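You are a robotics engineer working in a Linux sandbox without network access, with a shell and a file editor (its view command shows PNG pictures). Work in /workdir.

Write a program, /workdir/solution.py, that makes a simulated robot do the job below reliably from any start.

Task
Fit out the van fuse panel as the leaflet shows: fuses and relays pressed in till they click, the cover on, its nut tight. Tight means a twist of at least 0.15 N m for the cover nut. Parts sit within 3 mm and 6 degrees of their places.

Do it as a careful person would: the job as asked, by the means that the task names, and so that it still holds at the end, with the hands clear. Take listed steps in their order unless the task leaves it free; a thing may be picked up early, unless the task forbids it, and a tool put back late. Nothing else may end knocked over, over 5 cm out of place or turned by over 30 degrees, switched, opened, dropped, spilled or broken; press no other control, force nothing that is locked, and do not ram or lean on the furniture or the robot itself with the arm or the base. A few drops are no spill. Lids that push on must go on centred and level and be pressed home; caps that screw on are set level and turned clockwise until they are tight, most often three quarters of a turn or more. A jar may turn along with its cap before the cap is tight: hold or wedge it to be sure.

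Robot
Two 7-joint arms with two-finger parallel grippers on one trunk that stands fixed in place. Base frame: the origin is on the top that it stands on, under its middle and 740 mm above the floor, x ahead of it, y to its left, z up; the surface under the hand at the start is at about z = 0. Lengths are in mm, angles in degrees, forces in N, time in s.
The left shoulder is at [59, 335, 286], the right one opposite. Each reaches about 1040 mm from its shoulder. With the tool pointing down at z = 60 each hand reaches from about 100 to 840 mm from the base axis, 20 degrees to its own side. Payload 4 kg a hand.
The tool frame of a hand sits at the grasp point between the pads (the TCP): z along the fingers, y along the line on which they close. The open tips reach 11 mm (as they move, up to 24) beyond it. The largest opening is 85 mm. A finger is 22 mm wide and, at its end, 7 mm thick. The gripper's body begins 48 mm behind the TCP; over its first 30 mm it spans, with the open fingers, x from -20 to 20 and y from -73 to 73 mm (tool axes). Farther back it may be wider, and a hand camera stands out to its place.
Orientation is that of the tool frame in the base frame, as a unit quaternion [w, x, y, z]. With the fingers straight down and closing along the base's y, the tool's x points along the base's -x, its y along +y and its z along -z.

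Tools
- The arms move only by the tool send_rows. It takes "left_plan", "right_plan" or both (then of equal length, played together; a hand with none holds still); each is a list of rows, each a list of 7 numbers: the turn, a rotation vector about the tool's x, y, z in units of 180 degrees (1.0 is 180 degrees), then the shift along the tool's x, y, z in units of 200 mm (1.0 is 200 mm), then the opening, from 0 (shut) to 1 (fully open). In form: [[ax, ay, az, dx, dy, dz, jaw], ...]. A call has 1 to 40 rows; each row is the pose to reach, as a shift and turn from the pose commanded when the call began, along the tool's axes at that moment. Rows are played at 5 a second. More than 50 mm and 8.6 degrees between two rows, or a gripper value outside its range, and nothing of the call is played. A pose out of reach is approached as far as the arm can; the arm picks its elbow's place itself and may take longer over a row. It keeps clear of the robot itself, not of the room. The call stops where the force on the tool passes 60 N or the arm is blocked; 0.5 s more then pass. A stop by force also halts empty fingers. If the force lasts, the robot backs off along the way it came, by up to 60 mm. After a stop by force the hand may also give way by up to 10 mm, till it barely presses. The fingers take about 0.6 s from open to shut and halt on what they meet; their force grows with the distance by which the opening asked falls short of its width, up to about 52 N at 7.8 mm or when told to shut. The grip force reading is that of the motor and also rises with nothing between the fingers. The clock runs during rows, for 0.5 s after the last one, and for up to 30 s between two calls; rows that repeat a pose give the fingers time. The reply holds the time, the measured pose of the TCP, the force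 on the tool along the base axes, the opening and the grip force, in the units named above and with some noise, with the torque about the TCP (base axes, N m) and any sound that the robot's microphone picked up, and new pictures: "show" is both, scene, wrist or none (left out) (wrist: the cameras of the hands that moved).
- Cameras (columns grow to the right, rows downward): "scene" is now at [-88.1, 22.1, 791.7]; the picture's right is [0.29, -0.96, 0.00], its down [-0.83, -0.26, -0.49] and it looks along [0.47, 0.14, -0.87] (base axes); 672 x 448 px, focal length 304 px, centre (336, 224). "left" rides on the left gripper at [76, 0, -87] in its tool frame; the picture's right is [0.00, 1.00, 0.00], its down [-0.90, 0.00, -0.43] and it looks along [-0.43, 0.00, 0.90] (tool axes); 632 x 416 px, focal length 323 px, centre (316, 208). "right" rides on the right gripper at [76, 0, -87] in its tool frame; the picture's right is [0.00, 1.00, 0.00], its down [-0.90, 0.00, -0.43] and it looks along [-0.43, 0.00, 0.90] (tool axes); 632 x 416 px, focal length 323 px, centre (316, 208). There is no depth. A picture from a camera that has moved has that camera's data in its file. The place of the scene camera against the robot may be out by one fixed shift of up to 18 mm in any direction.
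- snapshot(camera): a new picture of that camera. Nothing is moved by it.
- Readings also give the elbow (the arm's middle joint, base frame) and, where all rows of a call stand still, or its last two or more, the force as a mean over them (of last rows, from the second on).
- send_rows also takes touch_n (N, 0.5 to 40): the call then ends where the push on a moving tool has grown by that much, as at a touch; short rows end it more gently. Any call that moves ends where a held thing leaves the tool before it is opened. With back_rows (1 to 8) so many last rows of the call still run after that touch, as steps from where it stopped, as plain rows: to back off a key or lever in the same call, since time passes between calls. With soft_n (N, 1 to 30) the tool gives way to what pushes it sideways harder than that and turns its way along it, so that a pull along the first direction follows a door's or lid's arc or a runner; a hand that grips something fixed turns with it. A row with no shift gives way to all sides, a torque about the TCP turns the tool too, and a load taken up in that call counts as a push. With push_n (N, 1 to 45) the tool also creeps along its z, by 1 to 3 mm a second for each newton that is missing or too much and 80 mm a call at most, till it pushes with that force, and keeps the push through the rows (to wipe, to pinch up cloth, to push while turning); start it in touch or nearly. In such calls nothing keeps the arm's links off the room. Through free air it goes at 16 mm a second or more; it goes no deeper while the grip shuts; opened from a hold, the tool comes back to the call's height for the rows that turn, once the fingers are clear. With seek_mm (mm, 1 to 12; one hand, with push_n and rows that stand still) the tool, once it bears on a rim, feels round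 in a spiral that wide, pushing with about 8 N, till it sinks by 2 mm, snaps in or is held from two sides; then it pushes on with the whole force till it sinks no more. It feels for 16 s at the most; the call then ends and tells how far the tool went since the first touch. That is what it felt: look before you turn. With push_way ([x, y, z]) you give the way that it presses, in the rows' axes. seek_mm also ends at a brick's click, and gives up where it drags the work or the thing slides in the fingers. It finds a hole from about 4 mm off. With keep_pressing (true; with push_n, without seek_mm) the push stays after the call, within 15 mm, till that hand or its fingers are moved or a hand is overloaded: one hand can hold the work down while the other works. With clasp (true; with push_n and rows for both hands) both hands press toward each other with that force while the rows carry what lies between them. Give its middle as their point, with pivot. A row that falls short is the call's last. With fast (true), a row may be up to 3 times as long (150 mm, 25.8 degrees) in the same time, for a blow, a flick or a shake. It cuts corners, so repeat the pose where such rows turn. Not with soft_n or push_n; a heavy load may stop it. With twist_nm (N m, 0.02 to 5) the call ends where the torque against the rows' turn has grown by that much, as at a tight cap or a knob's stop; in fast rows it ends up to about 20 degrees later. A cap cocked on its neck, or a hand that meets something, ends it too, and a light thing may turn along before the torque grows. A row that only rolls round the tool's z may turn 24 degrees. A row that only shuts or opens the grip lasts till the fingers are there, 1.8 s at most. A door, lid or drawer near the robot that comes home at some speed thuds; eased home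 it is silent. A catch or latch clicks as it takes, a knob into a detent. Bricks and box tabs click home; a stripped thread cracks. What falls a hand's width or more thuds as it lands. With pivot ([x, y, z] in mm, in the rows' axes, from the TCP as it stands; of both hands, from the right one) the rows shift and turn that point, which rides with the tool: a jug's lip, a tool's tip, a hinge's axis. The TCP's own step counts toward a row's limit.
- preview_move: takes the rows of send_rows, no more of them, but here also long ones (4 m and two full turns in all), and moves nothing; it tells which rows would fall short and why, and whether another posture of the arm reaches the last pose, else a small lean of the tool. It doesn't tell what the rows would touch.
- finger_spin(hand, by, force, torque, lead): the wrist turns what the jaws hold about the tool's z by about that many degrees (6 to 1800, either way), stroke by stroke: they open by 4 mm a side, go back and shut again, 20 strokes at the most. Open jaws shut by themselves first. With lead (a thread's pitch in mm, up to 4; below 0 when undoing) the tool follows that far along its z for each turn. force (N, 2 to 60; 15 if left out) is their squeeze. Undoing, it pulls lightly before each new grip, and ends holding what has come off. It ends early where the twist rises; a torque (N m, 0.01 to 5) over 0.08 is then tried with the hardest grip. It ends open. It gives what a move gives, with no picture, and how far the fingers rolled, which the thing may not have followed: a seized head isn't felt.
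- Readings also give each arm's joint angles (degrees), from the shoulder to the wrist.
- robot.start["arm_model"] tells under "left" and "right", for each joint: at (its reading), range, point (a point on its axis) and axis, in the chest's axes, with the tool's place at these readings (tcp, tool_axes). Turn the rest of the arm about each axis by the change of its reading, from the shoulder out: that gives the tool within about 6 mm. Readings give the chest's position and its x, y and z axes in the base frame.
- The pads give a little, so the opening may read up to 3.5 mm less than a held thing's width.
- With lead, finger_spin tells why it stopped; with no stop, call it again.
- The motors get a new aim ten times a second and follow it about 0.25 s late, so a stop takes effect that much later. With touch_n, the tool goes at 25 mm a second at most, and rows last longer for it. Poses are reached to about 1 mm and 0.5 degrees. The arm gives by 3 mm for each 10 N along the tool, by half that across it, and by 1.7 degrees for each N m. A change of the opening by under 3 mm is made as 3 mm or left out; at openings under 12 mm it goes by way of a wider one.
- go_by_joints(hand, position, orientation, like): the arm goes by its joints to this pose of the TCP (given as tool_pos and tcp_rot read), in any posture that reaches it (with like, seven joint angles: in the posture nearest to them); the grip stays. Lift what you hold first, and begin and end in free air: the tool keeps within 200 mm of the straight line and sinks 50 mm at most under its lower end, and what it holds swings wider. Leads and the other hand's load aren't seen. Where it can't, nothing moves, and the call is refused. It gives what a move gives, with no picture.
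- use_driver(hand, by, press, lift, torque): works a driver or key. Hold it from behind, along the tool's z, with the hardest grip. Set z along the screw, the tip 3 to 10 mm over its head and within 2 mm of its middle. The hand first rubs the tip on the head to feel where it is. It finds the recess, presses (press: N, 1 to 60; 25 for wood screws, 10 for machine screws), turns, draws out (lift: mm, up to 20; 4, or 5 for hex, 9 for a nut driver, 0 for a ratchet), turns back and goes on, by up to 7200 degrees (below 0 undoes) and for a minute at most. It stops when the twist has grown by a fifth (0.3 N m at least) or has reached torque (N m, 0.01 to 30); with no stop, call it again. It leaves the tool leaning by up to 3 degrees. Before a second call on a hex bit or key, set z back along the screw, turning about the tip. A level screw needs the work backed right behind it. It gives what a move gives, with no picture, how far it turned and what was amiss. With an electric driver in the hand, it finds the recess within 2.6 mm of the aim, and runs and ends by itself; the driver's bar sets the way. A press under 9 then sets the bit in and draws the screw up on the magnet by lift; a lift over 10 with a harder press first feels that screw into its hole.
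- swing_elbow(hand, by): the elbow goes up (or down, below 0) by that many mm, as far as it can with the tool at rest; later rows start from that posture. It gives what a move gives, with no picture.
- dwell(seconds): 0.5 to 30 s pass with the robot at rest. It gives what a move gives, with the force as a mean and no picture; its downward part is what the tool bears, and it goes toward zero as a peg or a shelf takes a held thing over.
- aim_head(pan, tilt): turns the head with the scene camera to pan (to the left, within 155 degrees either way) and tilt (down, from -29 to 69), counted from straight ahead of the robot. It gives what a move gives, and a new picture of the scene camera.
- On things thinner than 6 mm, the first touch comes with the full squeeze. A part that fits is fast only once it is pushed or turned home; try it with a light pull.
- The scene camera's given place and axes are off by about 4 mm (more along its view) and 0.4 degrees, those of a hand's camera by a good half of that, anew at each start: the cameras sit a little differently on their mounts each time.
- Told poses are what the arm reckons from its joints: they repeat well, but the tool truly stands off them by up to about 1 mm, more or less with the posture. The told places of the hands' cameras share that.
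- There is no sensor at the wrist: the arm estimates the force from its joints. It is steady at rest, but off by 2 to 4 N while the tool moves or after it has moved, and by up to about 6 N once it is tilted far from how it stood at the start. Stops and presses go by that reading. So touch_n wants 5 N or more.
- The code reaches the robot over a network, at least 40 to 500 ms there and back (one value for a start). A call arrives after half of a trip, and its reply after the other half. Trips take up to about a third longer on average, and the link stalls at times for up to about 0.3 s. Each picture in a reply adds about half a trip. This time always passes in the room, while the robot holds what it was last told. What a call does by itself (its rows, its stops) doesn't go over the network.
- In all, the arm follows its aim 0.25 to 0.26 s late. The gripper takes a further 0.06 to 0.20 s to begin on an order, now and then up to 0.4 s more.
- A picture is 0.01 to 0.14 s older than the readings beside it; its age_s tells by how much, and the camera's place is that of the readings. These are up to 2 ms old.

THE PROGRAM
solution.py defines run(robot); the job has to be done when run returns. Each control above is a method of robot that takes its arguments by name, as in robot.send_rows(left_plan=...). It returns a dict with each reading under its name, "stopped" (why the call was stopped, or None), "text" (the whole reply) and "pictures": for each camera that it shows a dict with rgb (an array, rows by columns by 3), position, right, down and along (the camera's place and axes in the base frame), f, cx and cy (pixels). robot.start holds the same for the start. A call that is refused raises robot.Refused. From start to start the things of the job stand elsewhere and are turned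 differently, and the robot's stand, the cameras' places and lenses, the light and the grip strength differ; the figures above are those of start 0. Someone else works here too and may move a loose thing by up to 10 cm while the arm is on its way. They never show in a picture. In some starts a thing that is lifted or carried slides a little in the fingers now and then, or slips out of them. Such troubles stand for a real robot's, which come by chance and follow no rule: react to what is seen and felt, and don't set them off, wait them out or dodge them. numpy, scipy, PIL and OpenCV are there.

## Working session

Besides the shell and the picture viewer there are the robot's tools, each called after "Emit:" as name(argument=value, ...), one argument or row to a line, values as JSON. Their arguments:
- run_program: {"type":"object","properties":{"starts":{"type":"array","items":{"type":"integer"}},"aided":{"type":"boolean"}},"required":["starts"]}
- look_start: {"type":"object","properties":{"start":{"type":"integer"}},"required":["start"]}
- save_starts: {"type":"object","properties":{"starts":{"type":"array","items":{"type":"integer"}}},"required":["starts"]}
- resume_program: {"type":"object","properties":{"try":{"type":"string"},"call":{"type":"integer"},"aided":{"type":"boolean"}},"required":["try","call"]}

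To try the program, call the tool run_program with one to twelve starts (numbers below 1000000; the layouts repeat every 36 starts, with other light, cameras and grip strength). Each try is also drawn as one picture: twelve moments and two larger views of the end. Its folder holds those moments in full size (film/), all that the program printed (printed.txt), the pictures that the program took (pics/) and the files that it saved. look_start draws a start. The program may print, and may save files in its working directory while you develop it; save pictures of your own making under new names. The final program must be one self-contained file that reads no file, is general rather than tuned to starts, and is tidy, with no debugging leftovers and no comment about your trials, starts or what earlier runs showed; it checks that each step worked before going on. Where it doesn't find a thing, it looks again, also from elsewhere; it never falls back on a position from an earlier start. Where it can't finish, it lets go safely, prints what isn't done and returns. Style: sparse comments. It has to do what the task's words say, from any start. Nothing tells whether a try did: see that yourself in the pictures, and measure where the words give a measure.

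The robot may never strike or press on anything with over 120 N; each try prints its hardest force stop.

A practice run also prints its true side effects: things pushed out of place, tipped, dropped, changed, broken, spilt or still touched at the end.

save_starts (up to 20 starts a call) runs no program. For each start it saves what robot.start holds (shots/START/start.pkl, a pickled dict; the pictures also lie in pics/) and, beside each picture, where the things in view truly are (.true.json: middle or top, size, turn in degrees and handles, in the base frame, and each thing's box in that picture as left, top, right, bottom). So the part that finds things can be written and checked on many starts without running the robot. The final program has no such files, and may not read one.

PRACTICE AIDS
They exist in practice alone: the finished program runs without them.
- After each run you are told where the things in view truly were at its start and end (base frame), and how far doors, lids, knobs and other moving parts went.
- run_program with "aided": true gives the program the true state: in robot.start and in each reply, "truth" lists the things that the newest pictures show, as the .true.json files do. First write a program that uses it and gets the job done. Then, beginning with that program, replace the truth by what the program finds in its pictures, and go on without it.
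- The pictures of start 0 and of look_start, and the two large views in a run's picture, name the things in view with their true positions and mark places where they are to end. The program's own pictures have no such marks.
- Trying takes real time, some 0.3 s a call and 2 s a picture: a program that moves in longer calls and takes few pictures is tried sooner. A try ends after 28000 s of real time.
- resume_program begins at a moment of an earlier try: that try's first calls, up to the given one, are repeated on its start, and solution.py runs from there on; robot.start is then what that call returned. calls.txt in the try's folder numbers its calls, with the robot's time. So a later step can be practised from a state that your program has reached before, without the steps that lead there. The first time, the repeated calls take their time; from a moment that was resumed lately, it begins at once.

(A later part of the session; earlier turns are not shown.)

```bash
cd /workdir/dev; cat src/10_base.py src/20_see.py
```

```text
import itertools

import cv2
import numpy as np
from scipy import ndimage
from scipy.spatial.transform import Rotation

X, Y, Z = np.eye(3)
HANDS = ("left", "right")


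def turn(axis, degrees):
    return Rotation.from_rotvec(unit(axis) * np.radians(degrees)).as_matrix()


def unit(v):
    v = np.asarray(v, float)
    return v / np.maximum(np.linalg.norm(v, axis=-1, keepdims=True), 1e-12)


def norm(v):
    return np.linalg.norm(v, axis=-1)


class Pose:
    """A rigid frame. `a * b` chains two frames, `a(points)` maps points out of a."""

    def __init__(self, p=(0, 0, 0), R=np.eye(3)):
        self.p, self.R = np.array(p, float), np.array(R, float)

    def __mul__(self, other):
        return Pose(self(other.p), self.R @ other.R)

    def __call__(self, points):
        return np.asarray(points, float) @ self.R.T + self.p

    @property
    def inv(self):
        return Pose(-self.R.T @ self.p, self.R.T)

    @property
    def rotvec(self):
        return Rotation.from_matrix(self.R).as_rotvec()

    def shifted(self, by):
        return Pose(self.p + by, self.R)

    def nudged(self, step):
        """Shift by step[:3] and turn by step[3:] about the frame's own origin, in outer axes."""
        return Pose(self.p + step[:3], Rotation.from_rotvec(step[3:]).as_matrix() @ self.R)

    def apart(self, other):
        return norm(self.p - other.p), np.degrees(norm((self.inv * other).rotvec))


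def frame(p, z, y):
    z = unit(z)
    x = unit(np.cross(y, z))
    return Pose(p, np.column_stack([x, np.cross(z, x), z]))


def flat(x, y, yaw, z=0.0):
    return Pose((x, y, z), turn(Z, yaw))


def yaw_of(v):
    return np.degrees(np.arctan2(v[1], v[0]))


def grid(*axes):
    return np.stack(np.meshgrid(*axes, indexing="ij"), -1).reshape(-1, len(axes))


class Chain:
    """Kinematics of one arm, for many postures at once."""

    def __init__(self, start, hand):
        model = start["arm_model"][hand]
        chest = Pose(start["chest position"], np.transpose(start["chest axes"]))
        self.limits = np.array(model["range"], float)
        self.points, self.axes = chest(model["point"]), unit(np.array(model["axis"]) @ chest.R.T)
        tool = chest * Pose(model["tcp"], Rotation.from_matrix(np.transpose(model["tool_axes"])).as_matrix())
        R, t = self.links(-np.array([model["at"]]))
        self.home = Pose(t[0, 6], R[0, 6]) * tool
        self.points = np.einsum("kij,kj->ki", R[0], self.points) + t[0]
        self.axes = np.einsum("kij,kj->ki", R[0], self.axes)

    def links(self, Q):
        K = np.cross(np.eye(3), self.axes[:, None])
        a = np.radians(Q)[..., None, None]
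        R = np.eye(3) + np.sin(a) * K + (1 - np.cos(a)) * (K @ K)
        t = self.points - np.einsum("nkij,kj->nki", R, self.points)
        for k in range(1, 7):
            t[:, k] = np.einsum("nij,nj->ni", R[:, k - 1], t[:, k]) + t[:, k - 1]
            R[:, k] = R[:, k - 1] @ R[:, k]
        return R, t

    def tools(self, Q):
        R, t = self.links(Q)
        return R[:, 6] @ self.home.p + t[:, 6], R[:, 6] @ self.home.R

    def tool(self, q):
        p, R = self.tools(np.array([q], float))
        return Pose(p[0], R[0])

    def settle(self, Q, p, rot, steps=5):
        """The nearest postures that put the tool at p, rot, and which of them get there within the limits."""
        Q = np.array(Q, float)
        for step in range(steps + 1):
            R, t = self.links(Q)
            tcp = R[:, 6] @ self.home.p + t[:, 6]
            off = rot @ (R[:, 6] @ self.home.R).transpose(0, 2, 1)
            error = np.hstack([p - tcp, 200 * Rotation.from_matrix(off).as_rotvec()])
            if step == steps:
                break
            axes = np.einsum("nkij,kj->nki", R, self.axes)
            arms = tcp[:, None] - np.einsum("nkij,kj->nki", R, self.points) - t
            J = np.concatenate([np.cross(axes, arms), 200 * axes], 2)
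            move = np.degrees(J @ np.linalg.solve(J.transpose(0, 2, 1) @ J + 20 * np.eye(6), error[..., None]))[..., 0]
            Q += move * np.minimum(1, 25 / np.maximum(np.abs(move).max(1, keepdims=True), 1e-9))
        return Q, (norm(error) < 0.5) & (self.slack(Q) > 0)

    def slack(self, Q):
        return np.minimum(Q - self.limits[:, 0], self.limits[:, 1] - Q).min(-1) - 3

    def postures(self, poses, swivels=np.arange(-90, 91, 18)):
        """Joint angles that reach the poses, and the index of the pose that each one reaches."""
        p, rot = np.array([a.p for a in poses]), np.array([a.R for a in poses])
        shoulder, elbow, wrist = self.points[[1, 3, 5]]
        upper, fore = elbow[2] - shoulder[2], wrist[2] - elbow[2]
        reach = p - (self.home.p[2] - wrist[2]) * rot[:, :, 2] - shoulder
        near = np.flatnonzero((norm(reach) > 235) & (norm(reach) < upper + fore - 8))
        if not len(near):
            return np.zeros((0, 7)), near
        index, swivel, flip, twist = grid(near, swivels, (1, -1), (1, -1)).T
        way, span = unit(reach[index]), norm(reach[index])[:, None]
        side = unit(np.cross(Z, way))
        swivel = np.radians(swivel)[:, None]
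        out = np.cos(swivel) * np.cross(way, side) + np.sin(swivel) * side
        along = (upper ** 2 - fore ** 2 + span ** 2) / (2 * span)
        up = unit(along * way + np.sqrt(upper ** 2 - along ** 2) * out)
        on = unit(span * way - upper * up)
        hinge = unit(np.cross(up, on))
        first = np.stack([np.cross(hinge, up), hinge, up], -1)
        second = np.stack([np.cross(hinge, on), hinge, on], -1)
        last = second.transpose(0, 2, 1) @ rot[index] @ self.home.R.T

        def euler(M, sign):
            return [np.arctan2(sign * M[:, 1, 2], sign * M[:, 0, 2]), sign * np.arccos(np.clip(M[:, 2, 2], -1, 1)),
                    np.arctan2(sign * M[:, 2, 1], -sign * M[:, 2, 0])]

        Q = np.degrees(np.column_stack(euler(first, flip) + [np.arccos((up * on).sum(1))] + euler(last, twist)))
        Q *= np.sign(self.axes.sum(1))
        keep = self.slack(Q) > -4
        if not keep.any():
            return Q[keep], index[keep]
        Q, good = self.settle(Q[keep], p[index[keep]], rot[index[keep]], 3)
        return Q[good], index[keep][good]


class Box:
    def __init__(self, low, high):
        low, high = np.array(low, float), np.array(high, float)
        self.middle, self.half = (low + high) / 2, np.abs(high - low) / 2

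    def corners(self, grow=0.0):
        return self.middle + (self.half + grow) * grid((-1, 1), (-1, 1), (-1, 1))

    def skin(self, step):
        points = grid(*[np.linspace(-1, 1, int(np.ceil(2 * h / step)) + 1) for h in self.half])
        return self.middle + self.half * points[np.abs(points).max(1) == 1]

    def edges(self):
        for k, s, t in itertools.product(range(3), (-1, 1), (-1, 1)):
            a, b, c = np.roll(np.eye(3), -k, 0)
            middle = self.middle + self.half * (s * b + t * c)
            yield middle - self.half * a, middle + self.half * a, s * b, t * c

    def spots(self, paint, step, normals=(X, Y, Z, -X, -Y, -Z)):
        """Patches of the faces: middle, normal, area and paint."""
        for normal in normals:
            counts = np.where(normal, 1, np.maximum(1, np.round(2 * self.half / step))).astype(int)
            area = np.prod(np.where(normal, 1, 2 * self.half / counts))
            for cell in grid(*[(2 * np.arange(n) + 1) / n - 1 for n in counts]):
                yield self.middle + self.half * (cell + normal), normal, area, paint

    def blocks(self, eye, points, grow=0.0):
        """Whether the box cuts the lines from the eye to the points."""
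        enter, leave = 0.0, 1.0
        for k in range(3):
            way = points[..., k] - eye[..., k]
            way = np.where(np.abs(way) < 1e-9, 1e-9, way)
            middle, half = (self.middle[k] - eye[..., k]) / way, (self.half[k] + grow) / np.abs(way)
            enter, leave = np.maximum(enter, middle - half), np.minimum(leave, middle + half)
        return enter < leave


def rectangle(x0, x1, y0, y1, z):
    ring = np.array([(x0, y0, z), (x1, y0, z), (x1, y1, z), (x0, y1, z)], float)
    return [(a, b, Z, Z) for a, b in zip(ring, np.roll(ring, -1, 0))]


def circle(radius, z, sides=24):
    angles = np.linspace(0, 2 * np.pi, sides + 1)
    ring = np.column_stack([radius * np.cos(angles), radius * np.sin(angles), np.full(sides + 1, z)])
    return [(a, b, Z, unit((a + b) * (1, 1, 0))) for a, b in zip(ring, ring[1:])]


class Outline:
    """Points along a thing's edges, each with the two faces that meet there, and the boxes that hide them."""

    def __init__(self, edges, solids, step):
        self.solids = solids
        rows = []
        for a, b, one, other in edges:
            count = max(1, int(norm(b - a) / step))
            for s in (np.arange(count) + 0.5) / count:
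                rows.append((a + s * (b - a), unit(b - a), one, other))
        self.points, self.along, self.one, self.other = np.array(rows, float).transpose(1, 0, 2)

    def visible(self, eye):
        """Which points the eye sees, and which of all lie on the silhouette."""
        sight = unit(eye - self.points)
        one, other = (sight * self.one).sum(1), (sight * self.other).sum(1)
        rim = np.minimum(one, other) < 0.02
        seen = (np.maximum(one, other) > 0.02) & (rim | (np.minimum(one, other) > 0.2))
        for solid in self.solids:
            seen &= ~solid.blocks(eye, self.points + 0.3 * sight, -0.05)
        return seen, rim


class Coat:
    """Patches of a thing's surface with their paints, and the box that may hide them."""

    def __init__(self, spots, core, blur):
        points, normals, areas, paints = zip(*spots)
        self.points, self.normals, self.areas = np.array(points), np.array(normals), np.array(areas)
        self.paints = {paint: np.flatnonzero(np.array(paints) == paint) for paint in sorted(set(paints))}
        self.core, self.blur = core, blur


# Colours are taken relative to the table's. Hue range and least saturation of the strong ones:
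TABLE_TINT = np.array([0.83, 1, 0.82], np.float32)
HUES = {"red": (-14, 13, 0.33), "orange": (13, 33, 0.42), "yellow": (36, 60, 0.42), "green": (102, 150, 0.33),
        "blue": (198, 240, 0.33), "tan": (20, 48, 0.25)}


def ramp(value, zero, width):
    return np.clip((value - zero) / width, -1, 1)


def band(value, low, high, width):
    return np.minimum(ramp(value, low, width), ramp(value, high, -width))


class Lens:
    """What is learnt of a camera: the correction to its told pose, and how the table looks in it."""

    def __init__(self):
        self.fix, self.table = Pose(), 80 * TABLE_TINT


class View:
    """One picture. `screens` are posed boxes and `balls` are spheres that may stand in front of things."""

    def __init__(self, picture, lens):
        self.rgb = np.asarray(picture["rgb"], np.float32)
        axes = np.column_stack([picture["right"], picture["down"], picture["along"]])
        self.told = Pose(picture["position"], Rotation.from_matrix(axes).as_matrix())
        self.lens, self.screens, self.balls = lens, [], np.zeros((0, 4))
        self.f, self.centre = picture["f"], np.array([picture["cx"], picture["cy"]]) - 0.5
        self.size = np.array(self.rgb.shape[1::-1])
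        self.tone = cv2.GaussianBlur(np.sqrt(self.rgb + 8), (0, 0), 0.7)
        smooth = cv2.blur(self.rgb, (5, 5)) + 2
        red, blue = np.log(smooth[..., 0] / smooth[..., 1]), np.log(smooth[..., 2] / smooth[..., 1])
        plain = (red > -0.4) & (red < -0.08) & (blue > -0.38) & (blue < -0.04) & (smooth[..., 1] > 35)
        plain = ndimage.minimum_filter(plain, 9)
        if plain.mean() > 0.02:
            lens.table = np.median(self.rgb[plain], 0)
        self.colour = cv2.GaussianBlur(self.rgb, (0, 0), 0.6) / lens.table * TABLE_TINT + 0.02
        self.mask()

    @property
    def pose(self):
        return self.told * self.lens.fix

    def pixels(self, local):
        return self.centre + self.f * local[..., :2] / np.maximum(local[..., 2:], 1)

    def project(self, points):
        return self.pixels(self.pose.inv(points))

    def scale(self, points):
        """Pixels per mm."""
        return self.f / norm(points - self.pose.p)

    def inside(self, uv, border=3):
        return ((uv > border) & (uv < self.size - 1 - border)).all(-1)

    def on_plane(self, uv, z):
        uv = (np.asarray(uv, float) - self.centre) / self.f
        way = np.concatenate([uv, np.ones_like(uv[..., :1])], -1) @ self.pose.R.T
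        return self.pose.p + way * (z - self.pose.p[2]) / np.minimum(way[..., 2:], -1e-3)

    def mask(self, screens=()):
        """From now on, leave out the pixels that show the robot or these screens."""
        hulls = [pose(box.corners(grow)) for pose, boxes, grow in self.screens + list(screens) for box in boxes]
        hulls += [ball[:3] + ball[3] * BALL for ball in self.balls]
        self.open, self.maps, camera = np.ones(self.rgb.shape[:2], np.uint8), {}, self.pose.inv
        for hull in hulls:
            local = camera(hull)
            if local[:, 2].max() > 20:
                local[:, 2] = np.maximum(local[:, 2], 20)
                cv2.fillConvexPoly(self.open, cv2.convexHull(np.round(self.pixels(local)).astype(np.int32)), 0)

    def sees(self, points):
        local = self.pose.inv(points)
        uv = self.pixels(local)
        return (local[..., 2] > 30) & self.inside(uv) & (sample(self.open, uv) > 0)

    def paint(self, name, blur=0.0):
        """For each pixel, from -1 to 1, whether it has that paint; 0 where nothing can be told."""
        blur = 0 if blur < 0.6 else round(2 * np.log2(blur)) / 2 + 1
        if (name, blur) not in self.maps:
            self.maps[name, blur] = cv2.GaussianBlur(self.paint(name), (0, 0), 2 ** (blur - 1)) if blur \
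                else (self.likeness(name) * self.open).astype(np.float32)
        return self.maps[name, blur]

    def likeness(self, name):
        if name.startswith("not "):
            return -self.likeness(name[4:])
        hue, saturation, bright = cv2.split(cv2.cvtColor(self.colour, cv2.COLOR_RGB2HSV))
        if name in HUES:
            low, high, least = HUES[name]
            hued = band((hue + 60) % 360 - 60, low, high, 3)
            return np.minimum.reduce([hued, ramp(saturation, least, 0.07), ramp(bright, 0.25, 0.1)])
        red, blue = np.log(self.colour[..., 0] / self.colour[..., 1]), np.log(self.colour[..., 2] / self.colour[..., 1])
        grey = np.minimum(band(red, -0.09, 0.15, 0.04), band(blue, -0.25, 0.25, 0.06))
        if name == "grey":
            return np.minimum(grey, np.clip(bright - 0.3, 0.15, 1))
        if name == "paper":
            return np.minimum.reduce([band(red, -0.08, 0.2, 0.04), band(blue, -0.45, 0.1, 0.06), np.clip(bright - 0.2, 0, 1)])
        if name == "light":
            return np.minimum(grey, ramp(bright, 0.95, 0.2))
        if name == "dark":
            return np.minimum(ramp(red, -0.1, 0.04), ramp(bright, 0.95, -0.15))
        table = np.minimum.reduce([band(red, -0.32, -0.1, 0.04), band(blue, -0.36, -0.06, 0.04), ramp(bright, 0.4, 0.1)])
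        if name == "table":
            return table
        # Clear plastic looks paler and bluer than the table round it.
        haze = cv2.GaussianBlur(blue + 0.5 * np.log(bright), (0, 0), 1)
        size = tuple(self.size // 8)
        weight = cv2.resize(((table > 0) & (self.open > 0)).astype(np.float32), size, interpolation=cv2.INTER_AREA) > 0.99
        level, small = 0.0, cv2.resize(haze, size, interpolation=cv2.INTER_AREA)
        keep = weight
        for _ in range(3):
            level = cv2.GaussianBlur(small * keep, (0, 0), 7) / (cv2.GaussianBlur(np.float32(keep), (0, 0), 7) + 1e-9)
            keep = weight & (small < level + 0.04)
        level = cv2.resize(level, tuple(self.size))
        return np.minimum.reduce([ramp(haze - level, 0.055, 0.04), band(red, -0.32, -0.02, 0.03), ramp(blue, 0.2, -0.05)])

    def agreement(self, coat, colour, p, R):
        """For each pose, how many pixels speak for the coat there less those against it, and how many it covers."""
        camera = self.pose
        p, R = (p - camera.p) @ camera.R, camera.R.T @ R
        eye = -np.einsum("nji,nj->ni", R, p)[:, None]
        local = coat.points @ R.transpose(0, 2, 1) + p[:, None]
        facing = np.maximum(((eye - coat.points) * coat.normals).sum(2), 0)
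        weight = coat.areas * facing * self.f ** 2 / norm(local) ** 3 * (local[..., 2] > 30)
        if coat.core is not None:
            weight *= ~coat.core.blocks(eye, coat.points, -0.2)
        uv = self.pixels(local)
        blur = coat.blur * self.f / np.median(norm(p))
        votes = sum((weight[:, index] * sample(self.paint(colour if paint == "own" else paint, blur), uv[:, index])).sum(1)
                    for paint, index in coat.paints.items())
        return votes, (weight * sample(self.open, uv)).sum(1)

    def match(self, outline, local, reach):
        """Seek the outline's edges in the picture, across themselves; `local` is its pose in the camera's frame."""
        seen, rim = outline.visible(local.inv.p)
        uv = self.pixels(local(outline.points))
        index = np.flatnonzero(seen & self.inside(uv, reach + 2) & (sample(self.open, uv) > 0))
        uv = uv[index]
        along = unit(self.pixels(local(outline.points[index] + 0.1 * outline.along[index])) - uv)
        across = along[:, ::-1] * (1, -1)
        steps = np.arange(-reach - 1, reach + 1.01, 0.5)
        lines = uv[:, None] + steps[:, None] * across[:, None]
        profile = sum(sample(self.tone, lines + s * along[:, None]) for s in (-1, 0, 1)) / 3
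        slope = norm(profile[:, 2:] - profile[:, :-2])
        before, here, after = slope[:, :-2], slope[:, 1:-1], slope[:, 2:]
        merit = np.sqrt(here) * (here >= before) * (here >= after) * np.exp(-0.7 * (steps[2:-2] / reach) ** 2)
        best = np.arange(len(index)), merit.argmax(1)
        a, b, c = before[best], here[best], after[best]
        offset = steps[2:-2][best[1]] + 0.25 * np.clip((c - a) / np.maximum(2 * b - a - c, 1e-6), -1, 1)
        weight = np.clip((b - 0.08) / 0.4, 0, 1) * (merit[best] > 0) * np.where(rim[index], 1, 0.6)
        return index, across, (uv * across).sum(1) + offset, weight


BALL = 1.06 * unit(np.delete(grid(*[(-1, 0, 1)] * 3), 13, 0))


def sample(image, uv):
    spots = np.clip(uv.reshape(-1, 2), -9, 9999).astype(np.float32)
    count = len(spots)
    spots = np.vstack([spots, np.zeros((512 - count % 512, 2), np.float32)]).reshape(-1, 512, 2)
    values = cv2.remap(image, spots, None, cv2.INTER_LINEAR)
    return values.reshape(-1, *image.shape[2:])[:count].reshape(*uv.shape[:-1], *image.shape[2:])


def align(sights, place, spread, reaches=(6, 4, 3, 2, 2)):
    """Move outlines onto the edges in pictures.

    sights: (outline, view) pairs. place(x) gives their poses in the cameras' frames; x starts at zero and is
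    expected within `spread`. Returns x and the share of the edge points that were found in place.
    """
    spread = np.asarray(spread, float)
    x, share = np.zeros(len(spread)), 0.0
    for reach in reaches:
        found = [view.match(outline, local, reach) for (outline, view), local in zip(sights, place(x))]
        weight = np.concatenate([m[3] for m in found])
        if len(weight) < 8:
            return x, 0.0

        def misfit(x):
            return np.concatenate([(view.pixels(local(outline.points[m[0]])) * m[1]).sum(1) - m[2]
                                   for (outline, view), local, m in zip(sights, place(x), found)])

        error = misfit(x)
        J = np.column_stack([(misfit(x + d) - error) * 1e3 for d in np.diag(spread) / 1e3])
        step = np.zeros(len(x))
        for scale in reach * np.array([0.6, 0.4, 0.3, 0.25]):
            w = weight / (1 + ((error + J @ step) / scale) ** 2) ** 2
            step = -np.linalg.solve((J.T * w) @ J + np.eye(len(x)), (J.T * w) @ error + x / spread)
        x = x + step * spread
        share = np.mean(np.minimum(2 * weight, 1) * (np.abs(error + J @ step) < 1))
    return x, share


def freedoms(shifts, turns, mm, degrees):
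    """The ways in which a pose may vary, each with its usual size."""
    return np.array([np.r_[mm * np.array(v), 0, 0, 0] for v in shifts]
                    + [np.r_[0, 0, 0, np.radians(degrees) * np.array(v)] for v in turns])


def climb(views, coat, colour, pose, ways, rounds=7):
    """The pose nearby where the coat agrees best with the pictures, its votes, and the area that it covers."""
    rng = np.random.default_rng(0)
    for k in range(rounds):
        steps = rng.normal(size=(14 * len(ways), len(ways))) @ ways * 0.65 ** k
        steps[0] = 0
        p, R = pose.p + steps[:, :3], Rotation.from_rotvec(steps[:, 3:]).as_matrix() @ pose.R
        votes, area = np.sum([view.agreement(coat, colour, p, R) for view in views], 0)
        best = votes.argmax()
        pose = Pose(p[best], R[best])
    return pose, votes[best], area[best]


def snap(views, outline, pose, ways, reaches=(4, 3, 2, 2)):
    """The pose nearby where the outline lies on the pictures' edges, and the share of it that does."""
    cameras = [view.pose.inv for view in views]
    x, share = align([(outline, view) for view in views], lambda x: [c * pose.nudged(x @ ways) for c in cameras],
                     np.ones(len(ways)), reaches)
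    return pose.nudged(x @ ways), share
```

```bash
cd /workdir/dev; cat src/30_models.py src/40_room.py
```

```text
class Model:
    """A kind of thing: the boxes that it fills, its look, and the ways in which it can rest (which axis is up)."""

    def __init__(self, boxes, coat, outline=None, rests=(Z,), turns=range(0, 180, 10)):
        self.boxes, self.body, self.coat, self.outline = boxes, boxes[0], coat, outline
        self.corners = np.vstack([box.corners() for box in boxes])
        self.rests = [[turn(Z, yaw) @ frame((0, 0, 0), up, np.roll(up, -1)).R.T for yaw in turns] for up in rests]


def plug_model(thick, wide, tall, pin_rows, pin_span, pin_length, pin_paint):
    """A fuse or relay, from its body's middle: z runs from the pins to the head, x across the pins' flat side."""
    half = np.array([thick, wide, tall]) / 2
    body = Box(-half, half)
    pins = [Box((x - 0.4, s * pin_span[0], -half[2] - pin_length), (x + 0.4, s * pin_span[1], -half[2]))
            for x in pin_rows for s in (-1, 1)]
    spots = list(body.spots("own", 5.5)) + [spot for pin in pins for spot in pin.spots(pin_paint, 4, (X, -X))]
    edges = list(body.edges()) + [e for pin in pins for e in pin.edges() if norm(e[1] - e[0]) > 2 and e[0][2] < -half[2]]
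    reach = pin_rows[-1] + 0.4, pin_span[1], -half[2]
    boxes = [body, Box((-reach[0], -reach[1], reach[2] - pin_length), reach)]
    return Model(boxes, Coat(spots, body, 1.6), Outline(edges, [body] + pins, 1.5), (X, Y, -Z, Z), range(0, 360, 15))


# The panel's frame: on the table under the stud, x away from the terminals, y away from the label.
BOARD_TOP, LEDGE, POCKET_FLOOR, BLOCK_TOP, STUD_TOP = 12.0, 26.0, 30.0, 34.0, 78.0
FUSE_SLOTS, RELAY_SLOTS = (-72, -48, -24, 24, 48, 72), (-112, 112)


def panel_model():
    board, skirt = Box((-190, -70, 0), (170, 60, BOARD_TOP)), Box((-141.8, -29.7, BOARD_TOP), (141.8, 29.7, LEDGE))
    block = Box((-136.4, -24.5, LEDGE), (136.4, 24.5, BLOCK_TOP))
    stud, terminals = Box((-3, -3, BLOCK_TOP), (3, 3, STUD_TOP)), Box((-178, -25, BOARD_TOP), (-142, 25, 32))
    edges = rectangle(-136.4, 136.4, -24.5, 24.5, BLOCK_TOP) + list(skirt.edges())
    edges += rectangle(-189.8, 169.8, -69.8, 59.8, BOARD_TOP - 0.6) + rectangle(-135.2, 135.2, -62.2, -33.9, BOARD_TOP)
    for x in FUSE_SLOTS:
        edges += rectangle(x - 5.1, x + 5.1, -15, 15, BLOCK_TOP)
    for x in RELAY_SLOTS:
        edges += rectangle(x - 14.65, x + 14.65, -14.65, 14.65, BLOCK_TOP)
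        for slit in (x - 8, x + 8):
            edges += rectangle(slit - 1.3, slit + 1.3, -11.2, 11.2, POCKET_FLOOR)
    rims = [Box((-136.4, s * 15, LEDGE), (136.4, s * 24.5, BLOCK_TOP)) for s in (-1, 1)]
    solids = [Box((-136.4, -24.5, LEDGE), (136.4, 24.5, POCKET_FLOOR)), skirt, stud, terminals] + rims
    faces = [("dark", -136, 136, -24, 24, BLOCK_TOP), ("light", -135, 135, -62, -34, BOARD_TOP),
             ("tan", -142, 142, 30, 60, BOARD_TOP), ("tan", 142, 170, -70, 60, BOARD_TOP),
             ("tan", -190, -142, -70, -25, BOARD_TOP), ("tan", -190, -142, 25, 60, BOARD_TOP)]
    spots = [spot for paint, x0, x1, y0, y1, z in faces for spot in Box((x0, y0, 0), (x1, y1, z)).spots(paint, 20, (Z,))]
    coat = Coat(spots, Box((-138, -26, 0), (138, 26, BLOCK_TOP)), 5)
    return Model([board, skirt, block, stud, terminals], coat, Outline(edges, solids, 3), turns=range(0, 360, 10))


def slab_model(length, width, height, paint, edges=None):
    box = Box((-length / 2, -width / 2, 0), (length / 2, width / 2, height))
    verge = [Box((-length / 2, s * (width / 2 + 3), 0), (length / 2, s * (width / 2 + 18), 0)) for s in (-1, 1)]
    spots = list(box.spots(paint, 17, (X, Y, Z, -X, -Y))) + [s for v in verge for s in v.spots("not " + paint, 24, (Z,))]
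    return Model([box], Coat(spots, box, 5), Outline(edges or list(box.edges()), [box], 4))


def nut_model():
    spots, edges = [], []
    for s in (-1, 1):
        edges += [(a, b, s * Z, side) for a, b, _, side in circle(12.15, 7 * s)]
        edges += [(a, b, s * Z, s * Z) for a, b, _, _ in circle(3.3, 7 * s, 10)]
        spots += [(a, s * Z, 25, "own") for a, *_ in circle(10, 7 * s, 12) + circle(5.6, 7 * s, 6)]
        spots += [(a, unit(a * (1, 1, 0)), 34, "own") for a, *_ in circle(12.2, 3.5 * s, 16)]
        spots += [(7 * s * Z, s * Z, 60, "not yellow")]
    slices = [Box((-a, -b, -7), (a, b, 7)) for a, b in ((12.2, 4), (10.6, 8), (8, 10.6), (4, 12.2))]
    model = Model(slices, Coat(spots, None, 1.4), Outline(edges, [], 1.5), (Z, X), range(0, 180, 20))
    model.body = Box((-12.2, -12.2, -7), (12.2, 12.2, 7))
    return model


def leaflet_model():
    """A sheet that leans back on a prop; x runs along its foot, and it faces -y."""
    half, foot, ridge, top = 210, 96, 38, 265
    up = np.array([0, foot + ridge, top])
    normal = unit(np.cross(X, up))

    def patches(xs, shares, area, paint):
        return [(x * X - foot * Y + share * up, normal, area, paint) for x, share in grid(xs, shares)]

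    xs, shares = np.linspace(-190, 190, 10), np.linspace(0.06, 0.94, 7)
    spots = patches(xs, shares, 1800, "paper") + patches((-228, 228), shares, 3000, "not paper")
    spots += patches(xs, [1.06], 3000, "not paper") + [((x, -foot - 16, 0), Z, 3000, "not paper") for x in xs]
    steps = [Box((-half, -foot + (foot + ridge) * h, top * h), (half, foot - (foot - ridge) * h, top * (h + 0.1)))
             for h in np.arange(10) / 10]
    return Model(steps, Coat(spots, None, 10), turns=range(0, 360, 10))


PANEL, NUT, LEAFLET = panel_model(), nut_model(), leaflet_model()
FUSE = plug_model(8.9, 29.1, 21.3, (0,), (4.45, 12.5), 12.7, "grey")
RELAY = plug_model(28, 28, 25, (-8, 8), (3.9, 10.3), 11, "yellow")
COVER = slab_model(280, 56, 36, "clear",
                   rectangle(-140, 140, -28, 28, 36) + [(a, b, Z, Z) for a, b, _, _ in circle(3.6, 36, 16)] * 3)
FUSE_HOLDER, RELAY_HOLDER = slab_model(250, 50, 16, "light"), slab_model(110, 50, 16, "light")

# The hand, in its tool frame.
MOUNT = Pose((75.65, 0, -86.9), np.column_stack([Y, turn(Y, -25.45) @ -X, turn(Y, -25.45) @ Z]))
FULL_OPEN = 85.2


def tip_reach(opening):
    return -32.6 + np.sqrt(57.15 ** 2 - (opening / 2 - 5.8) ** 2)


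def hand_boxes(opening):
    half, tip = opening / 2, tip_reach(opening)
    boxes = []
    for s in (-1, 1):
        boxes += [Box((-11, s * half, tip - 37.5), (11, s * (half + 7.5), tip)),
                  Box((-11, s * half, tip - 37.5), (11, s * (half + 13.5), tip - 5.5)),
                  Box((-19.5, s * half, tip - 54), (19.5, s * (half + 19), tip - 37)),
                  Box((-14, s * half, tip - 56), (14, s * (half + 33), tip - 41)),
                  Box((-19.5, s * half / 3, tip - 72), (19.5, s * min(half + 45, 75), tip - 54))]
    return boxes + [Box((-20, -64 - half / 4, -92), (20, 64 + half / 4, -48)), Box((-57, -19, -132), (-30, 19, -80)),
                    Box((-39, -39, -150), (39, 39, -86))]


def hand_balls(opening):
    half, tip = opening / 2, tip_reach(opening)
    balls = [(0, 0, -72, 38), (0, 0, -110, 44), (0, 0, -150, 43), (0, 0, -195, 42), (0, 0, -240, 42),
             (-42, 0, -105, 33), (80, 0, -97, 23), (52, 0, -113, 14), (52, 0, -157, 22)]
    for s in (-1, 1):
        balls += [(0, s * (half + 5), tip - 8, 13), (0, s * (half + 7), tip - 26, 15), (0, s * (half + 16), tip - 49, 22),
                  (0, s * (44 + half / 4), -68, 26), (52, s * 30, -157, 22)]
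    return np.array(balls, float)


def pads_outline(opening):
    half, tip, edges = opening / 2, tip_reach(opening), []
    for s in (-1, 1):
        lines = [((-11, 0, -23), (-11, 0, -5)), ((-6, 0, 0), (6, 0, 0)), ((11, 1.3, -35), (11, 1.3, -5)),
                 ((11, 6.5, -35), (11, 6.5, -5)), ((11, 2, -36), (11, 6, -36)), ((10, 2, -1), (10, 5.5, -1))]
        edges += [(*((np.array(end) + (0, half, tip)) * (1, s, 1) for end in line), unit(X - Z), unit(Z - X))
                  for line in lines]
    return Outline(edges, [], 1)


# Joint, share of the way to the next joint, and radius of the balls that fill an arm.
ARM_BALLS = [(0, 0.2, 50), (0, 0.6, 52), (1, 0, 64), (1, 0.3, 54), (1, 0.6, 48), (2, 0, 48), (2, 0.35, 48),
             (2, 0.7, 54), (3, 0, 63), (3, 0.3, 52), (3, 0.55, 44), (3, 0.8, 42), (4, 0, 42), (4, 0.5, 46), (5, 0, 52)]


class Failed(Exception):
    """A step didn't work out; it may be tried again."""


class Thing:
    """`sharp` is the pixels per mm of the picture that its pose comes from, `fit` how well it matched there."""

    def __init__(self, name, model, pose, sharp=0.0, fit=0.0):
        self.name, self.model, self.pose, self.sharp, self.fit = name, model, pose, sharp, fit
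        self.fitted = False

    def blocks(self):
        return [(self.pose * Pose(box.middle), box.half, 0) for box in self.model.boxes]

    def screen(self, grow):
        return self.pose, self.model.boxes, grow


def rod(a, b, radius):
    a, b = np.array(a, float), np.array(b, float)
    return frame((a + b) / 2, b - a, Y), np.array([0, 0, norm(b - a) / 2]), radius


TRUNK = [rod((0, 0, 0), (0, 0, 35), 48), rod((-3, 0, 100), (-160, 0, 755), 24), rod((-150, 0, 790), (-105, 0, 795), 70),
         (Pose((-33, 0, 88)), np.array([105, 28, 13]), 1)]


class Room:
    """Rounded boxes that the arms must keep off, and the table."""

    def __init__(self, blocks):
        self.p, self.R = np.array([b[0].p for b in blocks]), np.array([b[0].R for b in blocks])
        self.half, self.round = np.array([b[1] for b in blocks], float), np.array([b[2] for b in blocks], float)
        self.extent = np.einsum("bij,bj->bi", np.abs(self.R), self.half) + self.round[:, None]

    def gap(self, points, horizon=100):
        """Distance from each point to the nearest box, up to the horizon."""
        spots = points.reshape(-1, 3)
        gap = np.full(len(spots), float(horizon))
        x, y, z = np.ascontiguousarray(spots.T)
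        for p, R, half, radius, extent in zip(self.p, self.R, self.half, self.round, self.extent + horizon):
            near = np.flatnonzero((z < p[2] + extent[2]) & (np.abs(x - p[0]) < extent[0]) & (np.abs(y - p[1]) < extent[1]))
            if len(near):
                out = np.abs((spots[near] - p) @ R) - half
                gap[near] = np.minimum(gap[near], norm(np.maximum(out, 0)) + np.minimum(out.max(1), 0) - radius)
        return gap.reshape(points.shape[:-1])


def ball_gap(a, b):
    """Least distance between two sets of balls (x, y, z, radius), for each set along the leading axes."""
    square = (a[..., :3] ** 2).sum(-1)[..., None] + (b[..., :3] ** 2).sum(-1)[..., None, :] \
        - 2 * a[..., :3] @ np.swapaxes(b[..., :3], -1, -2)
    return (np.sqrt(np.maximum(square, 0)) - a[..., None, 3] - b[..., None, :, 3]).min((-1, -2))


class Arm:
    def __init__(self, start, name):
        self.name, self.chain, self.lens = name, Chain(start, name), Lens()
        points = self.chain.points
        self.ball_links = [k for k, _, _ in ARM_BALLS]
        self.ball_homes = np.array([(*(points[k] + s * (points[k + 1] - points[k])), r) for k, s, r in ARM_BALLS])
        self.foot = rod(points[0] * (1, 1, 0), points[0], 53)
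        self.held = None
        self.read(start)
        self.aim, self.jaw = self.pose, min(self.width, FULL_OPEN)

    def read(self, reply):
        w, *v = reply[self.name + "_tcp_rot"]
        self.pose = Pose(reply[self.name + "_tool_pos"], Rotation.from_quat([*v, w]).as_matrix())
        self.q, self.width = np.array(reply[self.name + "_joint angles"], float), reply[self.name + "_width"]
        self.force = np.array(reply[self.name + "_wrist_force"], float)

    def balls(self, Q, opening=None, load=None):
        """The arm's balls, from the shoulder out, then the hand's and those of what it carries."""
        R, t = self.chain.links(np.atleast_2d(Q))
        hand = hand_balls(self.width if opening is None else opening)
        if load is not None:
            hand = np.vstack([hand, load])
        homes = np.vstack([self.ball_homes[:, :3], self.chain.home(hand[:, :3])])
        links = self.ball_links + [6] * len(hand)
        centres = np.einsum("nkij,kj->nki", R[:, links], homes) + t[:, links]
        radii = np.broadcast_to(np.r_[self.ball_homes[:, 3], hand[:, 3]][:, None], (*centres.shape[:2], 1))
        return np.concatenate([centres, radii], 2)

    def load(self):
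        if self.held is None:
            return None
        thing, grip = self.held
        body = thing.model.body
        radius = 4 + norm(np.sort(body.half)[:2] if thing.model is COVER else body.half)
        spots = body.middle + X * np.linspace(-112, 112, 9)[:, None] if thing.model is COVER else [body.middle * 0.5]
        return np.array([(*grip(spot), radius) for spot in spots])


ARM_END = len(ARM_BALLS)
WRIST_END = ARM_END + 9


def posture_gap(arm, Q, room, other, opening=None, load=None, fingers=True):
    """Clearance of postures from the room, the table, the other arm's balls and the arm's own lower links."""
    balls = arm.balls(Q, opening, load)
    if not fingers:
        balls = balls[:, :WRIST_END]
    moving = balls[:, 3:]
    gap = (np.minimum(room.gap(moving[..., :3]), moving[..., 2]) - moving[..., 3]).min(1)
    gap = np.minimum(gap, ball_gap(balls[:, ARM_END - 1:], balls[:, :6]))
    return np.minimum(gap, ball_gap(balls[:, 2:], other)) if other is not None else gap


def find_path(chain, start, goal, gap, margin, rng, tries=250):
    """Joint waypoints from start to goal along which gap(Q) keeps the margin, or what it has at the ends."""
    ends = np.array([start, goal])
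    end_gaps = gap(ends)

    def free(a, b):
        Q = np.linspace(a, b, int(np.abs(a - b)[:4].sum() / 2 + np.abs(a - b)[4:].sum() / 6) + 2)
        eased = end_gaps - 1 + 0.5 * np.abs(Q[:, None] - ends).max(2)
        return Q, gap(Q) >= np.minimum(margin, eased.min(1))

    def grow(tree, parents, target):
        nearest = int(norm((np.array(tree) - target) * (1, 1, 1, 1, 0.5, 0.5, 0.2)).argmin())
        Q, good = free(tree[nearest], target)
        count = len(Q) if good.all() else int(good.argmin()) - 2
        if count < 3 and not good.all():
            return None
        tree.append(Q[count - 1])
        parents.append(nearest)
        return good.all()

    def branch(tree, parents):
        index, nodes = len(tree) - 1, []
        while index is not None:
            nodes.append(tree[index])
            index = parents[index]
        return nodes

    if free(start, goal)[1].all():
        return [start, goal]
    sides, path = [([start], [None]), ([goal], [None])], None
    for k in range(tries):
        one, other = sides[k % 2], sides[1 - k % 2]
        target = start + rng.random() * (goal - start) + rng.normal(size=7) * (12 + 70 * k / tries)
        target = np.clip(target, chain.limits[:, 0] + 5, chain.limits[:, 1] - 5)
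        if grow(*one, target) is not None and grow(*other, one[0][-1]):
            path = branch(*sides[0])[::-1] + branch(*sides[1])[1:]
            break
    for _ in range(40 if path else 0):
        (i, s), (j, t) = [divmod(v, 1) for v in np.sort(rng.random(2)) * (len(path) - 1)]
        i, j = int(i), int(j)
        a, b = path[i] + s * (path[i + 1] - path[i]), path[j] + t * (path[j + 1] - path[j])
        if j > i and free(a, b)[1].all():
            path = path[:i + 1] + [a, b] + path[j + 1:]
    kept = [0]
    while path and kept[-1] < len(path) - 1:
        i = kept[-1]
        kept.append(next((j for j in range(len(path) - 1, i + 1, -1) if free(path[i], path[j])[1].all()), i + 1))
    return path and [path[i] for i in kept]
```

```bash
cd /workdir/dev; cat src/50_drive.py src/60_scene.py; cat data.py; cat c5.py c6.py
```

```text
class Driver:
    """The robot's calls, with a record of where the arms are and of what stands round them."""

    def __init__(self, robot):
        self.robot, self.rng = robot, np.random.default_rng(0)
        self.arms = [Arm(robot.start, name) for name in HANDS]
        self.head = Lens()
        self.things, self.walls, self.panel = [], [], None
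        self.heard = ""

    def other(self, arm):
        return self.arms[1 - self.arms.index(arm)]

    def room(self, without=()):
        held = [arm.held[0] for arm in self.arms if arm.held]
        blocks = [b for thing in self.things if thing not in without and thing not in held for b in thing.blocks()]
        return Room(TRUNK + [arm.foot for arm in self.arms] + self.walls + blocks)

    def call(self, control, **arguments):
        try:
            reply = getattr(self.robot, control)(**arguments)
        except self.robot.Refused as refusal:
            raise Failed(f"{control} was refused: {refusal}") from None
        if "left_tool_pos" in reply:
            for arm in self.arms:
                arm.read(reply)
        self.heard = reply["text"]
        return reply

    def view(self, picture, arm=None):
        view = View(picture, arm.lens if arm else self.head)
        view.arm, view.width = arm, arm and arm.width
        view.screens = [(pose, [Box(-half, half)], radius) for pose, half, radius in TRUNK[:2] + TRUNK[3:]]
        view.screens += [(pose, [Box(-half, half)], 48) for pose, half, _ in (a.foot for a in self.arms)]
        view.balls = np.vstack([a.balls(a.q)[0, :ARM_END if a is arm else None] for a in self.arms])
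        view.balls[:, 3] += 3 if arm else 12
        if arm:
            view.tool = Pose(arm.pose.p, view.told.R @ MOUNT.R.T)
            view.told = view.tool * MOUNT
            view.screens.append((view.tool, hand_boxes(arm.width)[:10], 1))
        view.mask()
        return view

    def look(self, arm):
        return self.view(self.call("snapshot", camera=arm.name)["pictures"][arm.name], arm)

    def move(self, arm, *poses, jaw=None, step=25, hold=1, **options):
        """Go straight through the poses; the jaw takes its new opening from the first row on."""
        if jaw is not None:
            arm.jaw = float(np.clip(jaw, 0, FULL_OPEN))
        origin, last, way = arm.aim, arm.aim, []
        for pose in poses or [arm.aim]:
            far, angle = last.apart(pose)
            change = np.r_[pose.p - last.p, Pose(R=pose.R @ last.R.T).rotvec]
            count = int(max(1, np.ceil(far / step), np.ceil(angle / 6)))
            way += [last.nudged(change * k / count) for k in range(1, count + 1)]
            last = pose
        local = [origin.inv * pose for pose in way + way[-1:] * hold]
        rows = [[*(pose.rotvec / np.pi).tolist(), *(pose.p / 200).tolist(), arm.jaw / FULL_OPEN] for pose in local]
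        reply = self.call("send_rows", **{arm.name + "_plan": rows}, **options)
        far, angle = arm.pose.apart(last)
        loaded = norm(arm.force) > 8
        arm.aim = last
        if reply["stopped"] or (far > 2.5 or angle > 2) and not loaded:
            arm.aim = min(way, key=lambda pose: norm(pose.p - arm.pose.p))
            if reply["stopped"] is None or "row's line" not in reply["stopped"]:
                arm.aim = arm.pose
            else:
                line = unit(last.p - origin.p)
                arm.aim = arm.aim.shifted(line * (line @ (arm.pose.p - arm.aim.p)))
        return reply

    def swing(self, arm, q, target=None):
        """Go by the joints to a posture, in legs short enough to keep near the straight line."""
        legs = [q]
        while legs:
            p = arm.chain.tools(np.linspace(arm.q, legs[-1], 15))[0]
            line = p[-1] - p[0]
            stray = norm(p - p[0] - np.clip((p - p[0]) @ line / max(line @ line, 1), 0, 1)[:, None] * line).max()
            if stray > 120 or p[:, 2].min() < min(p[0, 2], p[-1, 2]) - 25:
                legs.append((arm.q + legs[-1]) / 2)
                continue
            leg = legs.pop()
            pose = target if target is not None and not legs else arm.chain.tool(leg)
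            x, y, z, w = Rotation.from_matrix(pose.R).as_quat().tolist()
            reply = self.call("go_by_joints", hand=arm.name, position=pose.p.tolist(), orientation=[w, x, y, z],
                              like=leg.tolist())
            arm.aim = pose
            if reply["stopped"] or arm.pose.apart(pose)[0] > 5:
                arm.aim = arm.pose
                raise Failed(f"the {arm.name} arm didn't get through: {reply['stopped']}")

    def route(self, arm, q, margin=20):
        room, load = self.room(), arm.load()
        other = self.other(arm)
        other = other.balls(other.q, load=other.load())[0]
        return find_path(arm.chain, arm.q, q, lambda Q: posture_gap(arm, Q, room, other, load=load), margin, self.rng)

    def travel(self, arm, q, target=None):
        path = self.route(arm, q)
        if not path:
            raise Failed(f"no way for the {arm.name} arm")
        for waypoint in path[1:-1]:
            self.swing(arm, waypoint)
        self.swing(arm, path[-1], target)


SMALL = {"relay": (RELAY, "grey"), "red fuse": (FUSE, "red"), "orange fuse": (FUSE, "orange"), "blue fuse": (FUSE, "blue"),
         "green fuse": (FUSE, "green"), "yellow fuse": (FUSE, "yellow"), "nut": (NUT, "yellow")}
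# Model, and the paint and height at which its middle shows.
LARGE = {"panel": (PANEL, "dark", BLOCK_TOP), "leaflet": (LEAFLET, "paper", 190), "fuse holder": (FUSE_HOLDER, "light", 16),
         "relay holder": (RELAY_HOLDER, "light", 16), "cover": (COVER, "clear", 36)}
CELL = 20
CELLS = grid(np.arange(-500, 1101, CELL), np.arange(-1100, 1101, CELL), [0.0])
CELL_ROWS = len(np.unique(CELLS[:, 0]))


def on_flat(mm, degrees):
    return freedoms((X, Y), (Z,), mm, degrees)


def find_table(views):
    """The outline of the table top, as a convex polygon."""
    votes = sum(sample(view.paint("table", 1), view.project(CELLS)) * view.sees(CELLS) for view in views)
    patches, count = ndimage.label(ndimage.binary_opening(votes.reshape(CELL_ROWS, -1) > 0.5, np.ones((3, 3))))
    large = np.flatnonzero(np.bincount(patches.ravel())[1:] > 40) + 1
    if not len(large):
        raise Failed("the table top isn't seen")
    return cv2.convexHull(CELLS[np.isin(patches.ravel(), large), :2].astype(np.float32))[:, 0]


def find_large(views, name, cells):
    model, paint, height = LARGE[name]
    spots = cells + height * Z
    votes = sum(sample(view.paint(paint, 1), view.project(spots)) * view.sees(spots) for view in views)
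    seeds = cells[votes > 0.1]
    seeds = seeds[::1 + len(seeds) // 160]
    if not len(seeds):
        return None
    turns = np.array(model.rests[0])
    p, R = np.repeat(seeds, len(turns), 0), np.tile(turns, (len(seeds), 1, 1))
    seeing = [view for view in views if view.sees(seeds + height * Z).any()]

    def share(view):
        return 1 / view.scale(seeds.mean(0)) ** 2

    votes = sum(view.agreement(model.coat, None, p, R)[0] * share(view) for view in seeing)
    fits = []
    for _ in range(3):
        best = votes.argmax()
        fits.append(climb(seeing, model.coat, None, Pose(p[best], R[best]), on_flat(25, 6)))
        votes[(norm(p - p[best]) < 60) & (R[:, :, 0] @ R[best, :, 0] > 0)] = -np.inf
    pose, votes, area = max(fits, key=lambda fit: fit[1])
    pose, votes, area = climb(seeing, model.coat, None, pose, on_flat(8, 2))
    sharp = max(view.scale(pose.p) * view.sees(pose(model.coat.points)).mean() for view in seeing)
    return Thing(name, model, pose, sharp, votes / max(area, 1))


def find_resting(view, name, uv, floor):
    """The best pose for a small part that shows at uv and rests at the floor's height, and its votes."""
    model, colour = SMALL[name]
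    starts = []
    for turns, odds in zip(model.rests, (1, 0.9, 0.85, 0.85)):
        heights = model.corners @ turns[0][2]
        z = floor - heights.min()
        spots = [view.on_plane(uv, z + rise) * (1, 1, 0) + z * Z for rise in (0, heights.max())]
        p, R = np.repeat(spots, len(turns), 0), np.tile(turns, (2, 1, 1))
        votes = view.agreement(model.coat, colour, p, R)[0] * odds
        for _ in range(2 if odds == 1 else 1):
            best = votes.argmax()
            starts.append((votes[best], odds, Pose(p[best], R[best])))
            votes[np.einsum("nij,ij->n", R, R[best]) > 2.3] = -np.inf
    least = 0.7 * max(start[0] for start in starts)
    fits = [(*climb([view], model.coat, colour, pose, on_flat(3, 9), 6), odds)
            for votes, odds, pose in starts if votes >= least or odds == 1]
    pose, votes, area, odds = max(fits, key=lambda fit: fit[1] * fit[3])
    whole = view.sees(pose(model.coat.points)).mean()
    return Thing(name, model, pose, view.scale(pose.p) * whole ** 2, votes / max(area, 1)), votes * odds


class Scene(Driver):
    """Finds the things and keeps track of them."""

    def __init__(self, robot):
        super().__init__(robot)
        self.table, self.cells = None, None

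    def named(self, name):
        return [thing for thing in self.things if thing.name == name and not thing.fitted]

    def inset(self, points):
        """How far inside the table's edge the points are."""
        inward = unit((np.roll(self.table, -1, 0) - self.table)[:, ::-1] * (-1, 1))
        return ((np.asarray(points)[..., None, :2] - self.table) * inward).sum(-1).min(-1)

    def chart(self, views):
        """Find the table and the large things afresh."""
        for view in views:
            view.mask()
        self.table = find_table(views)
        self.cells = CELLS[self.inset(CELLS) > 0]
        screens = []
        for name in LARGE:
            found = find_large(views, name, self.cells)
            if found and found.fit > 0.3:
                self.things = [thing for thing in self.things if thing.name != name] + [found]
                screens.append(found.screen(6))
                for view in views:
                    view.mask(screens)

    def spot(self, view, screens):
        """The small parts that a picture shows."""
        found = []
        view.mask(screens)
        for paint in ("light", "red", "orange", "blue", "green", "yellow"):
            names = [name for name, (_, colour) in SMALL.items() if colour == paint.replace("light", "grey")]
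            _, _, stats, middles = cv2.connectedComponentsWithStats(np.uint8(view.paint(paint) > 0))
            for pixels, uv in zip(stats[1:, 4], middles[1:]):
                point = view.on_plane(uv, 10)
                area = pixels / view.scale(point) ** 2
                if not (200 if paint == "light" else 90) < area < 2200 or pixels < 10 or self.inset(point) < -10:
                    continue
                thing, votes = max((find_resting(view, name, uv, 0) for name in names), key=lambda fit: fit[1])
                if thing.fit > 0.3 and thing.sharp > 0.08:
                    found.append(thing)
                    if thing.model is RELAY:
                        view.mask(screens + [thing.screen(1) for thing in found])
        return found
from dl import *
exec(open('/workdir/dev/exp/common.py').read())
def load(s):
    st=pickle.load(open(f'/workdir/shots/{s}/start.pkl','rb'))
    T={c:json.load(open(f'/workdir/shots/{s}/pics/000_{c}.true.json'))['things'] for c in ('scene','left','right')}
    allt={}
    for c in T:
        for t in T[c]: allt[(t['name'],tuple(t['centre']))]=t
    return st,T,list(allt.values())
def panel_guess(things):
    h=[t for t in things if t['name']=='fuse holder']; r=[t for t in things if t['name']=='relay holder']
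    return h,r
class Rob:
    class Refused(Exception): pass
def setup(s,cls=None):
    S,T,A=load(s); r=Rob(); r.start=S; D=(cls or Scene)(r)
    V=[D.view(S['pictures'][c],a) for c,a in zip(('scene','left','right'),[None]+D.arms)]
    return D,V,[true_thing(t) for t in A]
def yawerr(a,b,sym): return (yaw_of(a)-yaw_of(b)+sym/2)%sym-sym/2
def boxes(im,v,things,col,s=1):
    for t in things:
        bs=t.model.boxes
        if t.model is LEAFLET: segs=[(np.array((x,y,0.)),np.array((x,38,265.))) for x in(-210,210) for y in(-96,96)]+[(np.array((-210,y,z)),np.array((210,y,z))) for y,z in((96,0.),(-96,0.),(38,265.))]
        else: segs=[e[:2] for b in (bs if t.model in(FUSE,RELAY) else [t.model.body]) for e in b.edges()]
        for a,b in segs:
            P=t.pose(np.array([a,b]))
            if v.pose.inv(P)[:,2].min()<20: continue
            uv=((v.project(P)+.5)*s-.5)*16
            cv2.line(im,*[tuple(int(c) for c in np.clip(u,-99999,99999)) for u in uv],col,1,cv2.LINE_AA,4)
    return im
def pic(v,s=1): return cv2.resize(np.clip(v.colour[:,:,::-1]*110,0,255).astype('u1'),None,fx=s,fy=s,interpolation=cv2.INTER_CUBIC)
from data import *
import time
P={}
for s in eval(sys.argv[1]):
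    D,V,T=setup(s); t=time.time(); D.chart(V); t=time.time()-t
    out=f'{s} {t:.1f}s area {cv2.contourArea(D.table)/1e6:.2f}'
    for n in LARGE:
        f=D.named(n); g=[x for x in T if x.name==n]
        if not f: out+=f' | {n} MISSING'; continue
        f=f[0]; out+=f' | {n[:5]} {f.fit:.2f}'
        if g: out+=f' d{norm(f.pose.p-g[0].pose.p):.0f} a{yawerr(f.pose.R[:,0],g[0].pose.R[:,0],180):.0f}'
        elif n=='panel': out+=f' {f.pose.p[:2].round()} {yaw_of(f.pose.R[:,0]):.0f}'; P[s]=f.pose
        else: out+=f' ?{f.pose.p[:2].round()}'
    h=[x for x in T if x.name=='fuse holder']
    if h and s in P: out+=f' rel {P[s].inv(h[0].pose.p)[:2].round()}'
    print(out)
from data import *
ims=[]
for s in eval(sys.argv[1]):
    D,V,T=setup(s); D.chart(V)
    for v in V:
        im=pic(v); boxes(im,v,[t for t in T if t.name=='leaflet'],(0,255,0)); boxes(im,v,D.things,(0,0,255)); ims.append(im)
cv2.imwrite('/workdir/view/a.png',montage(ims,3))
```

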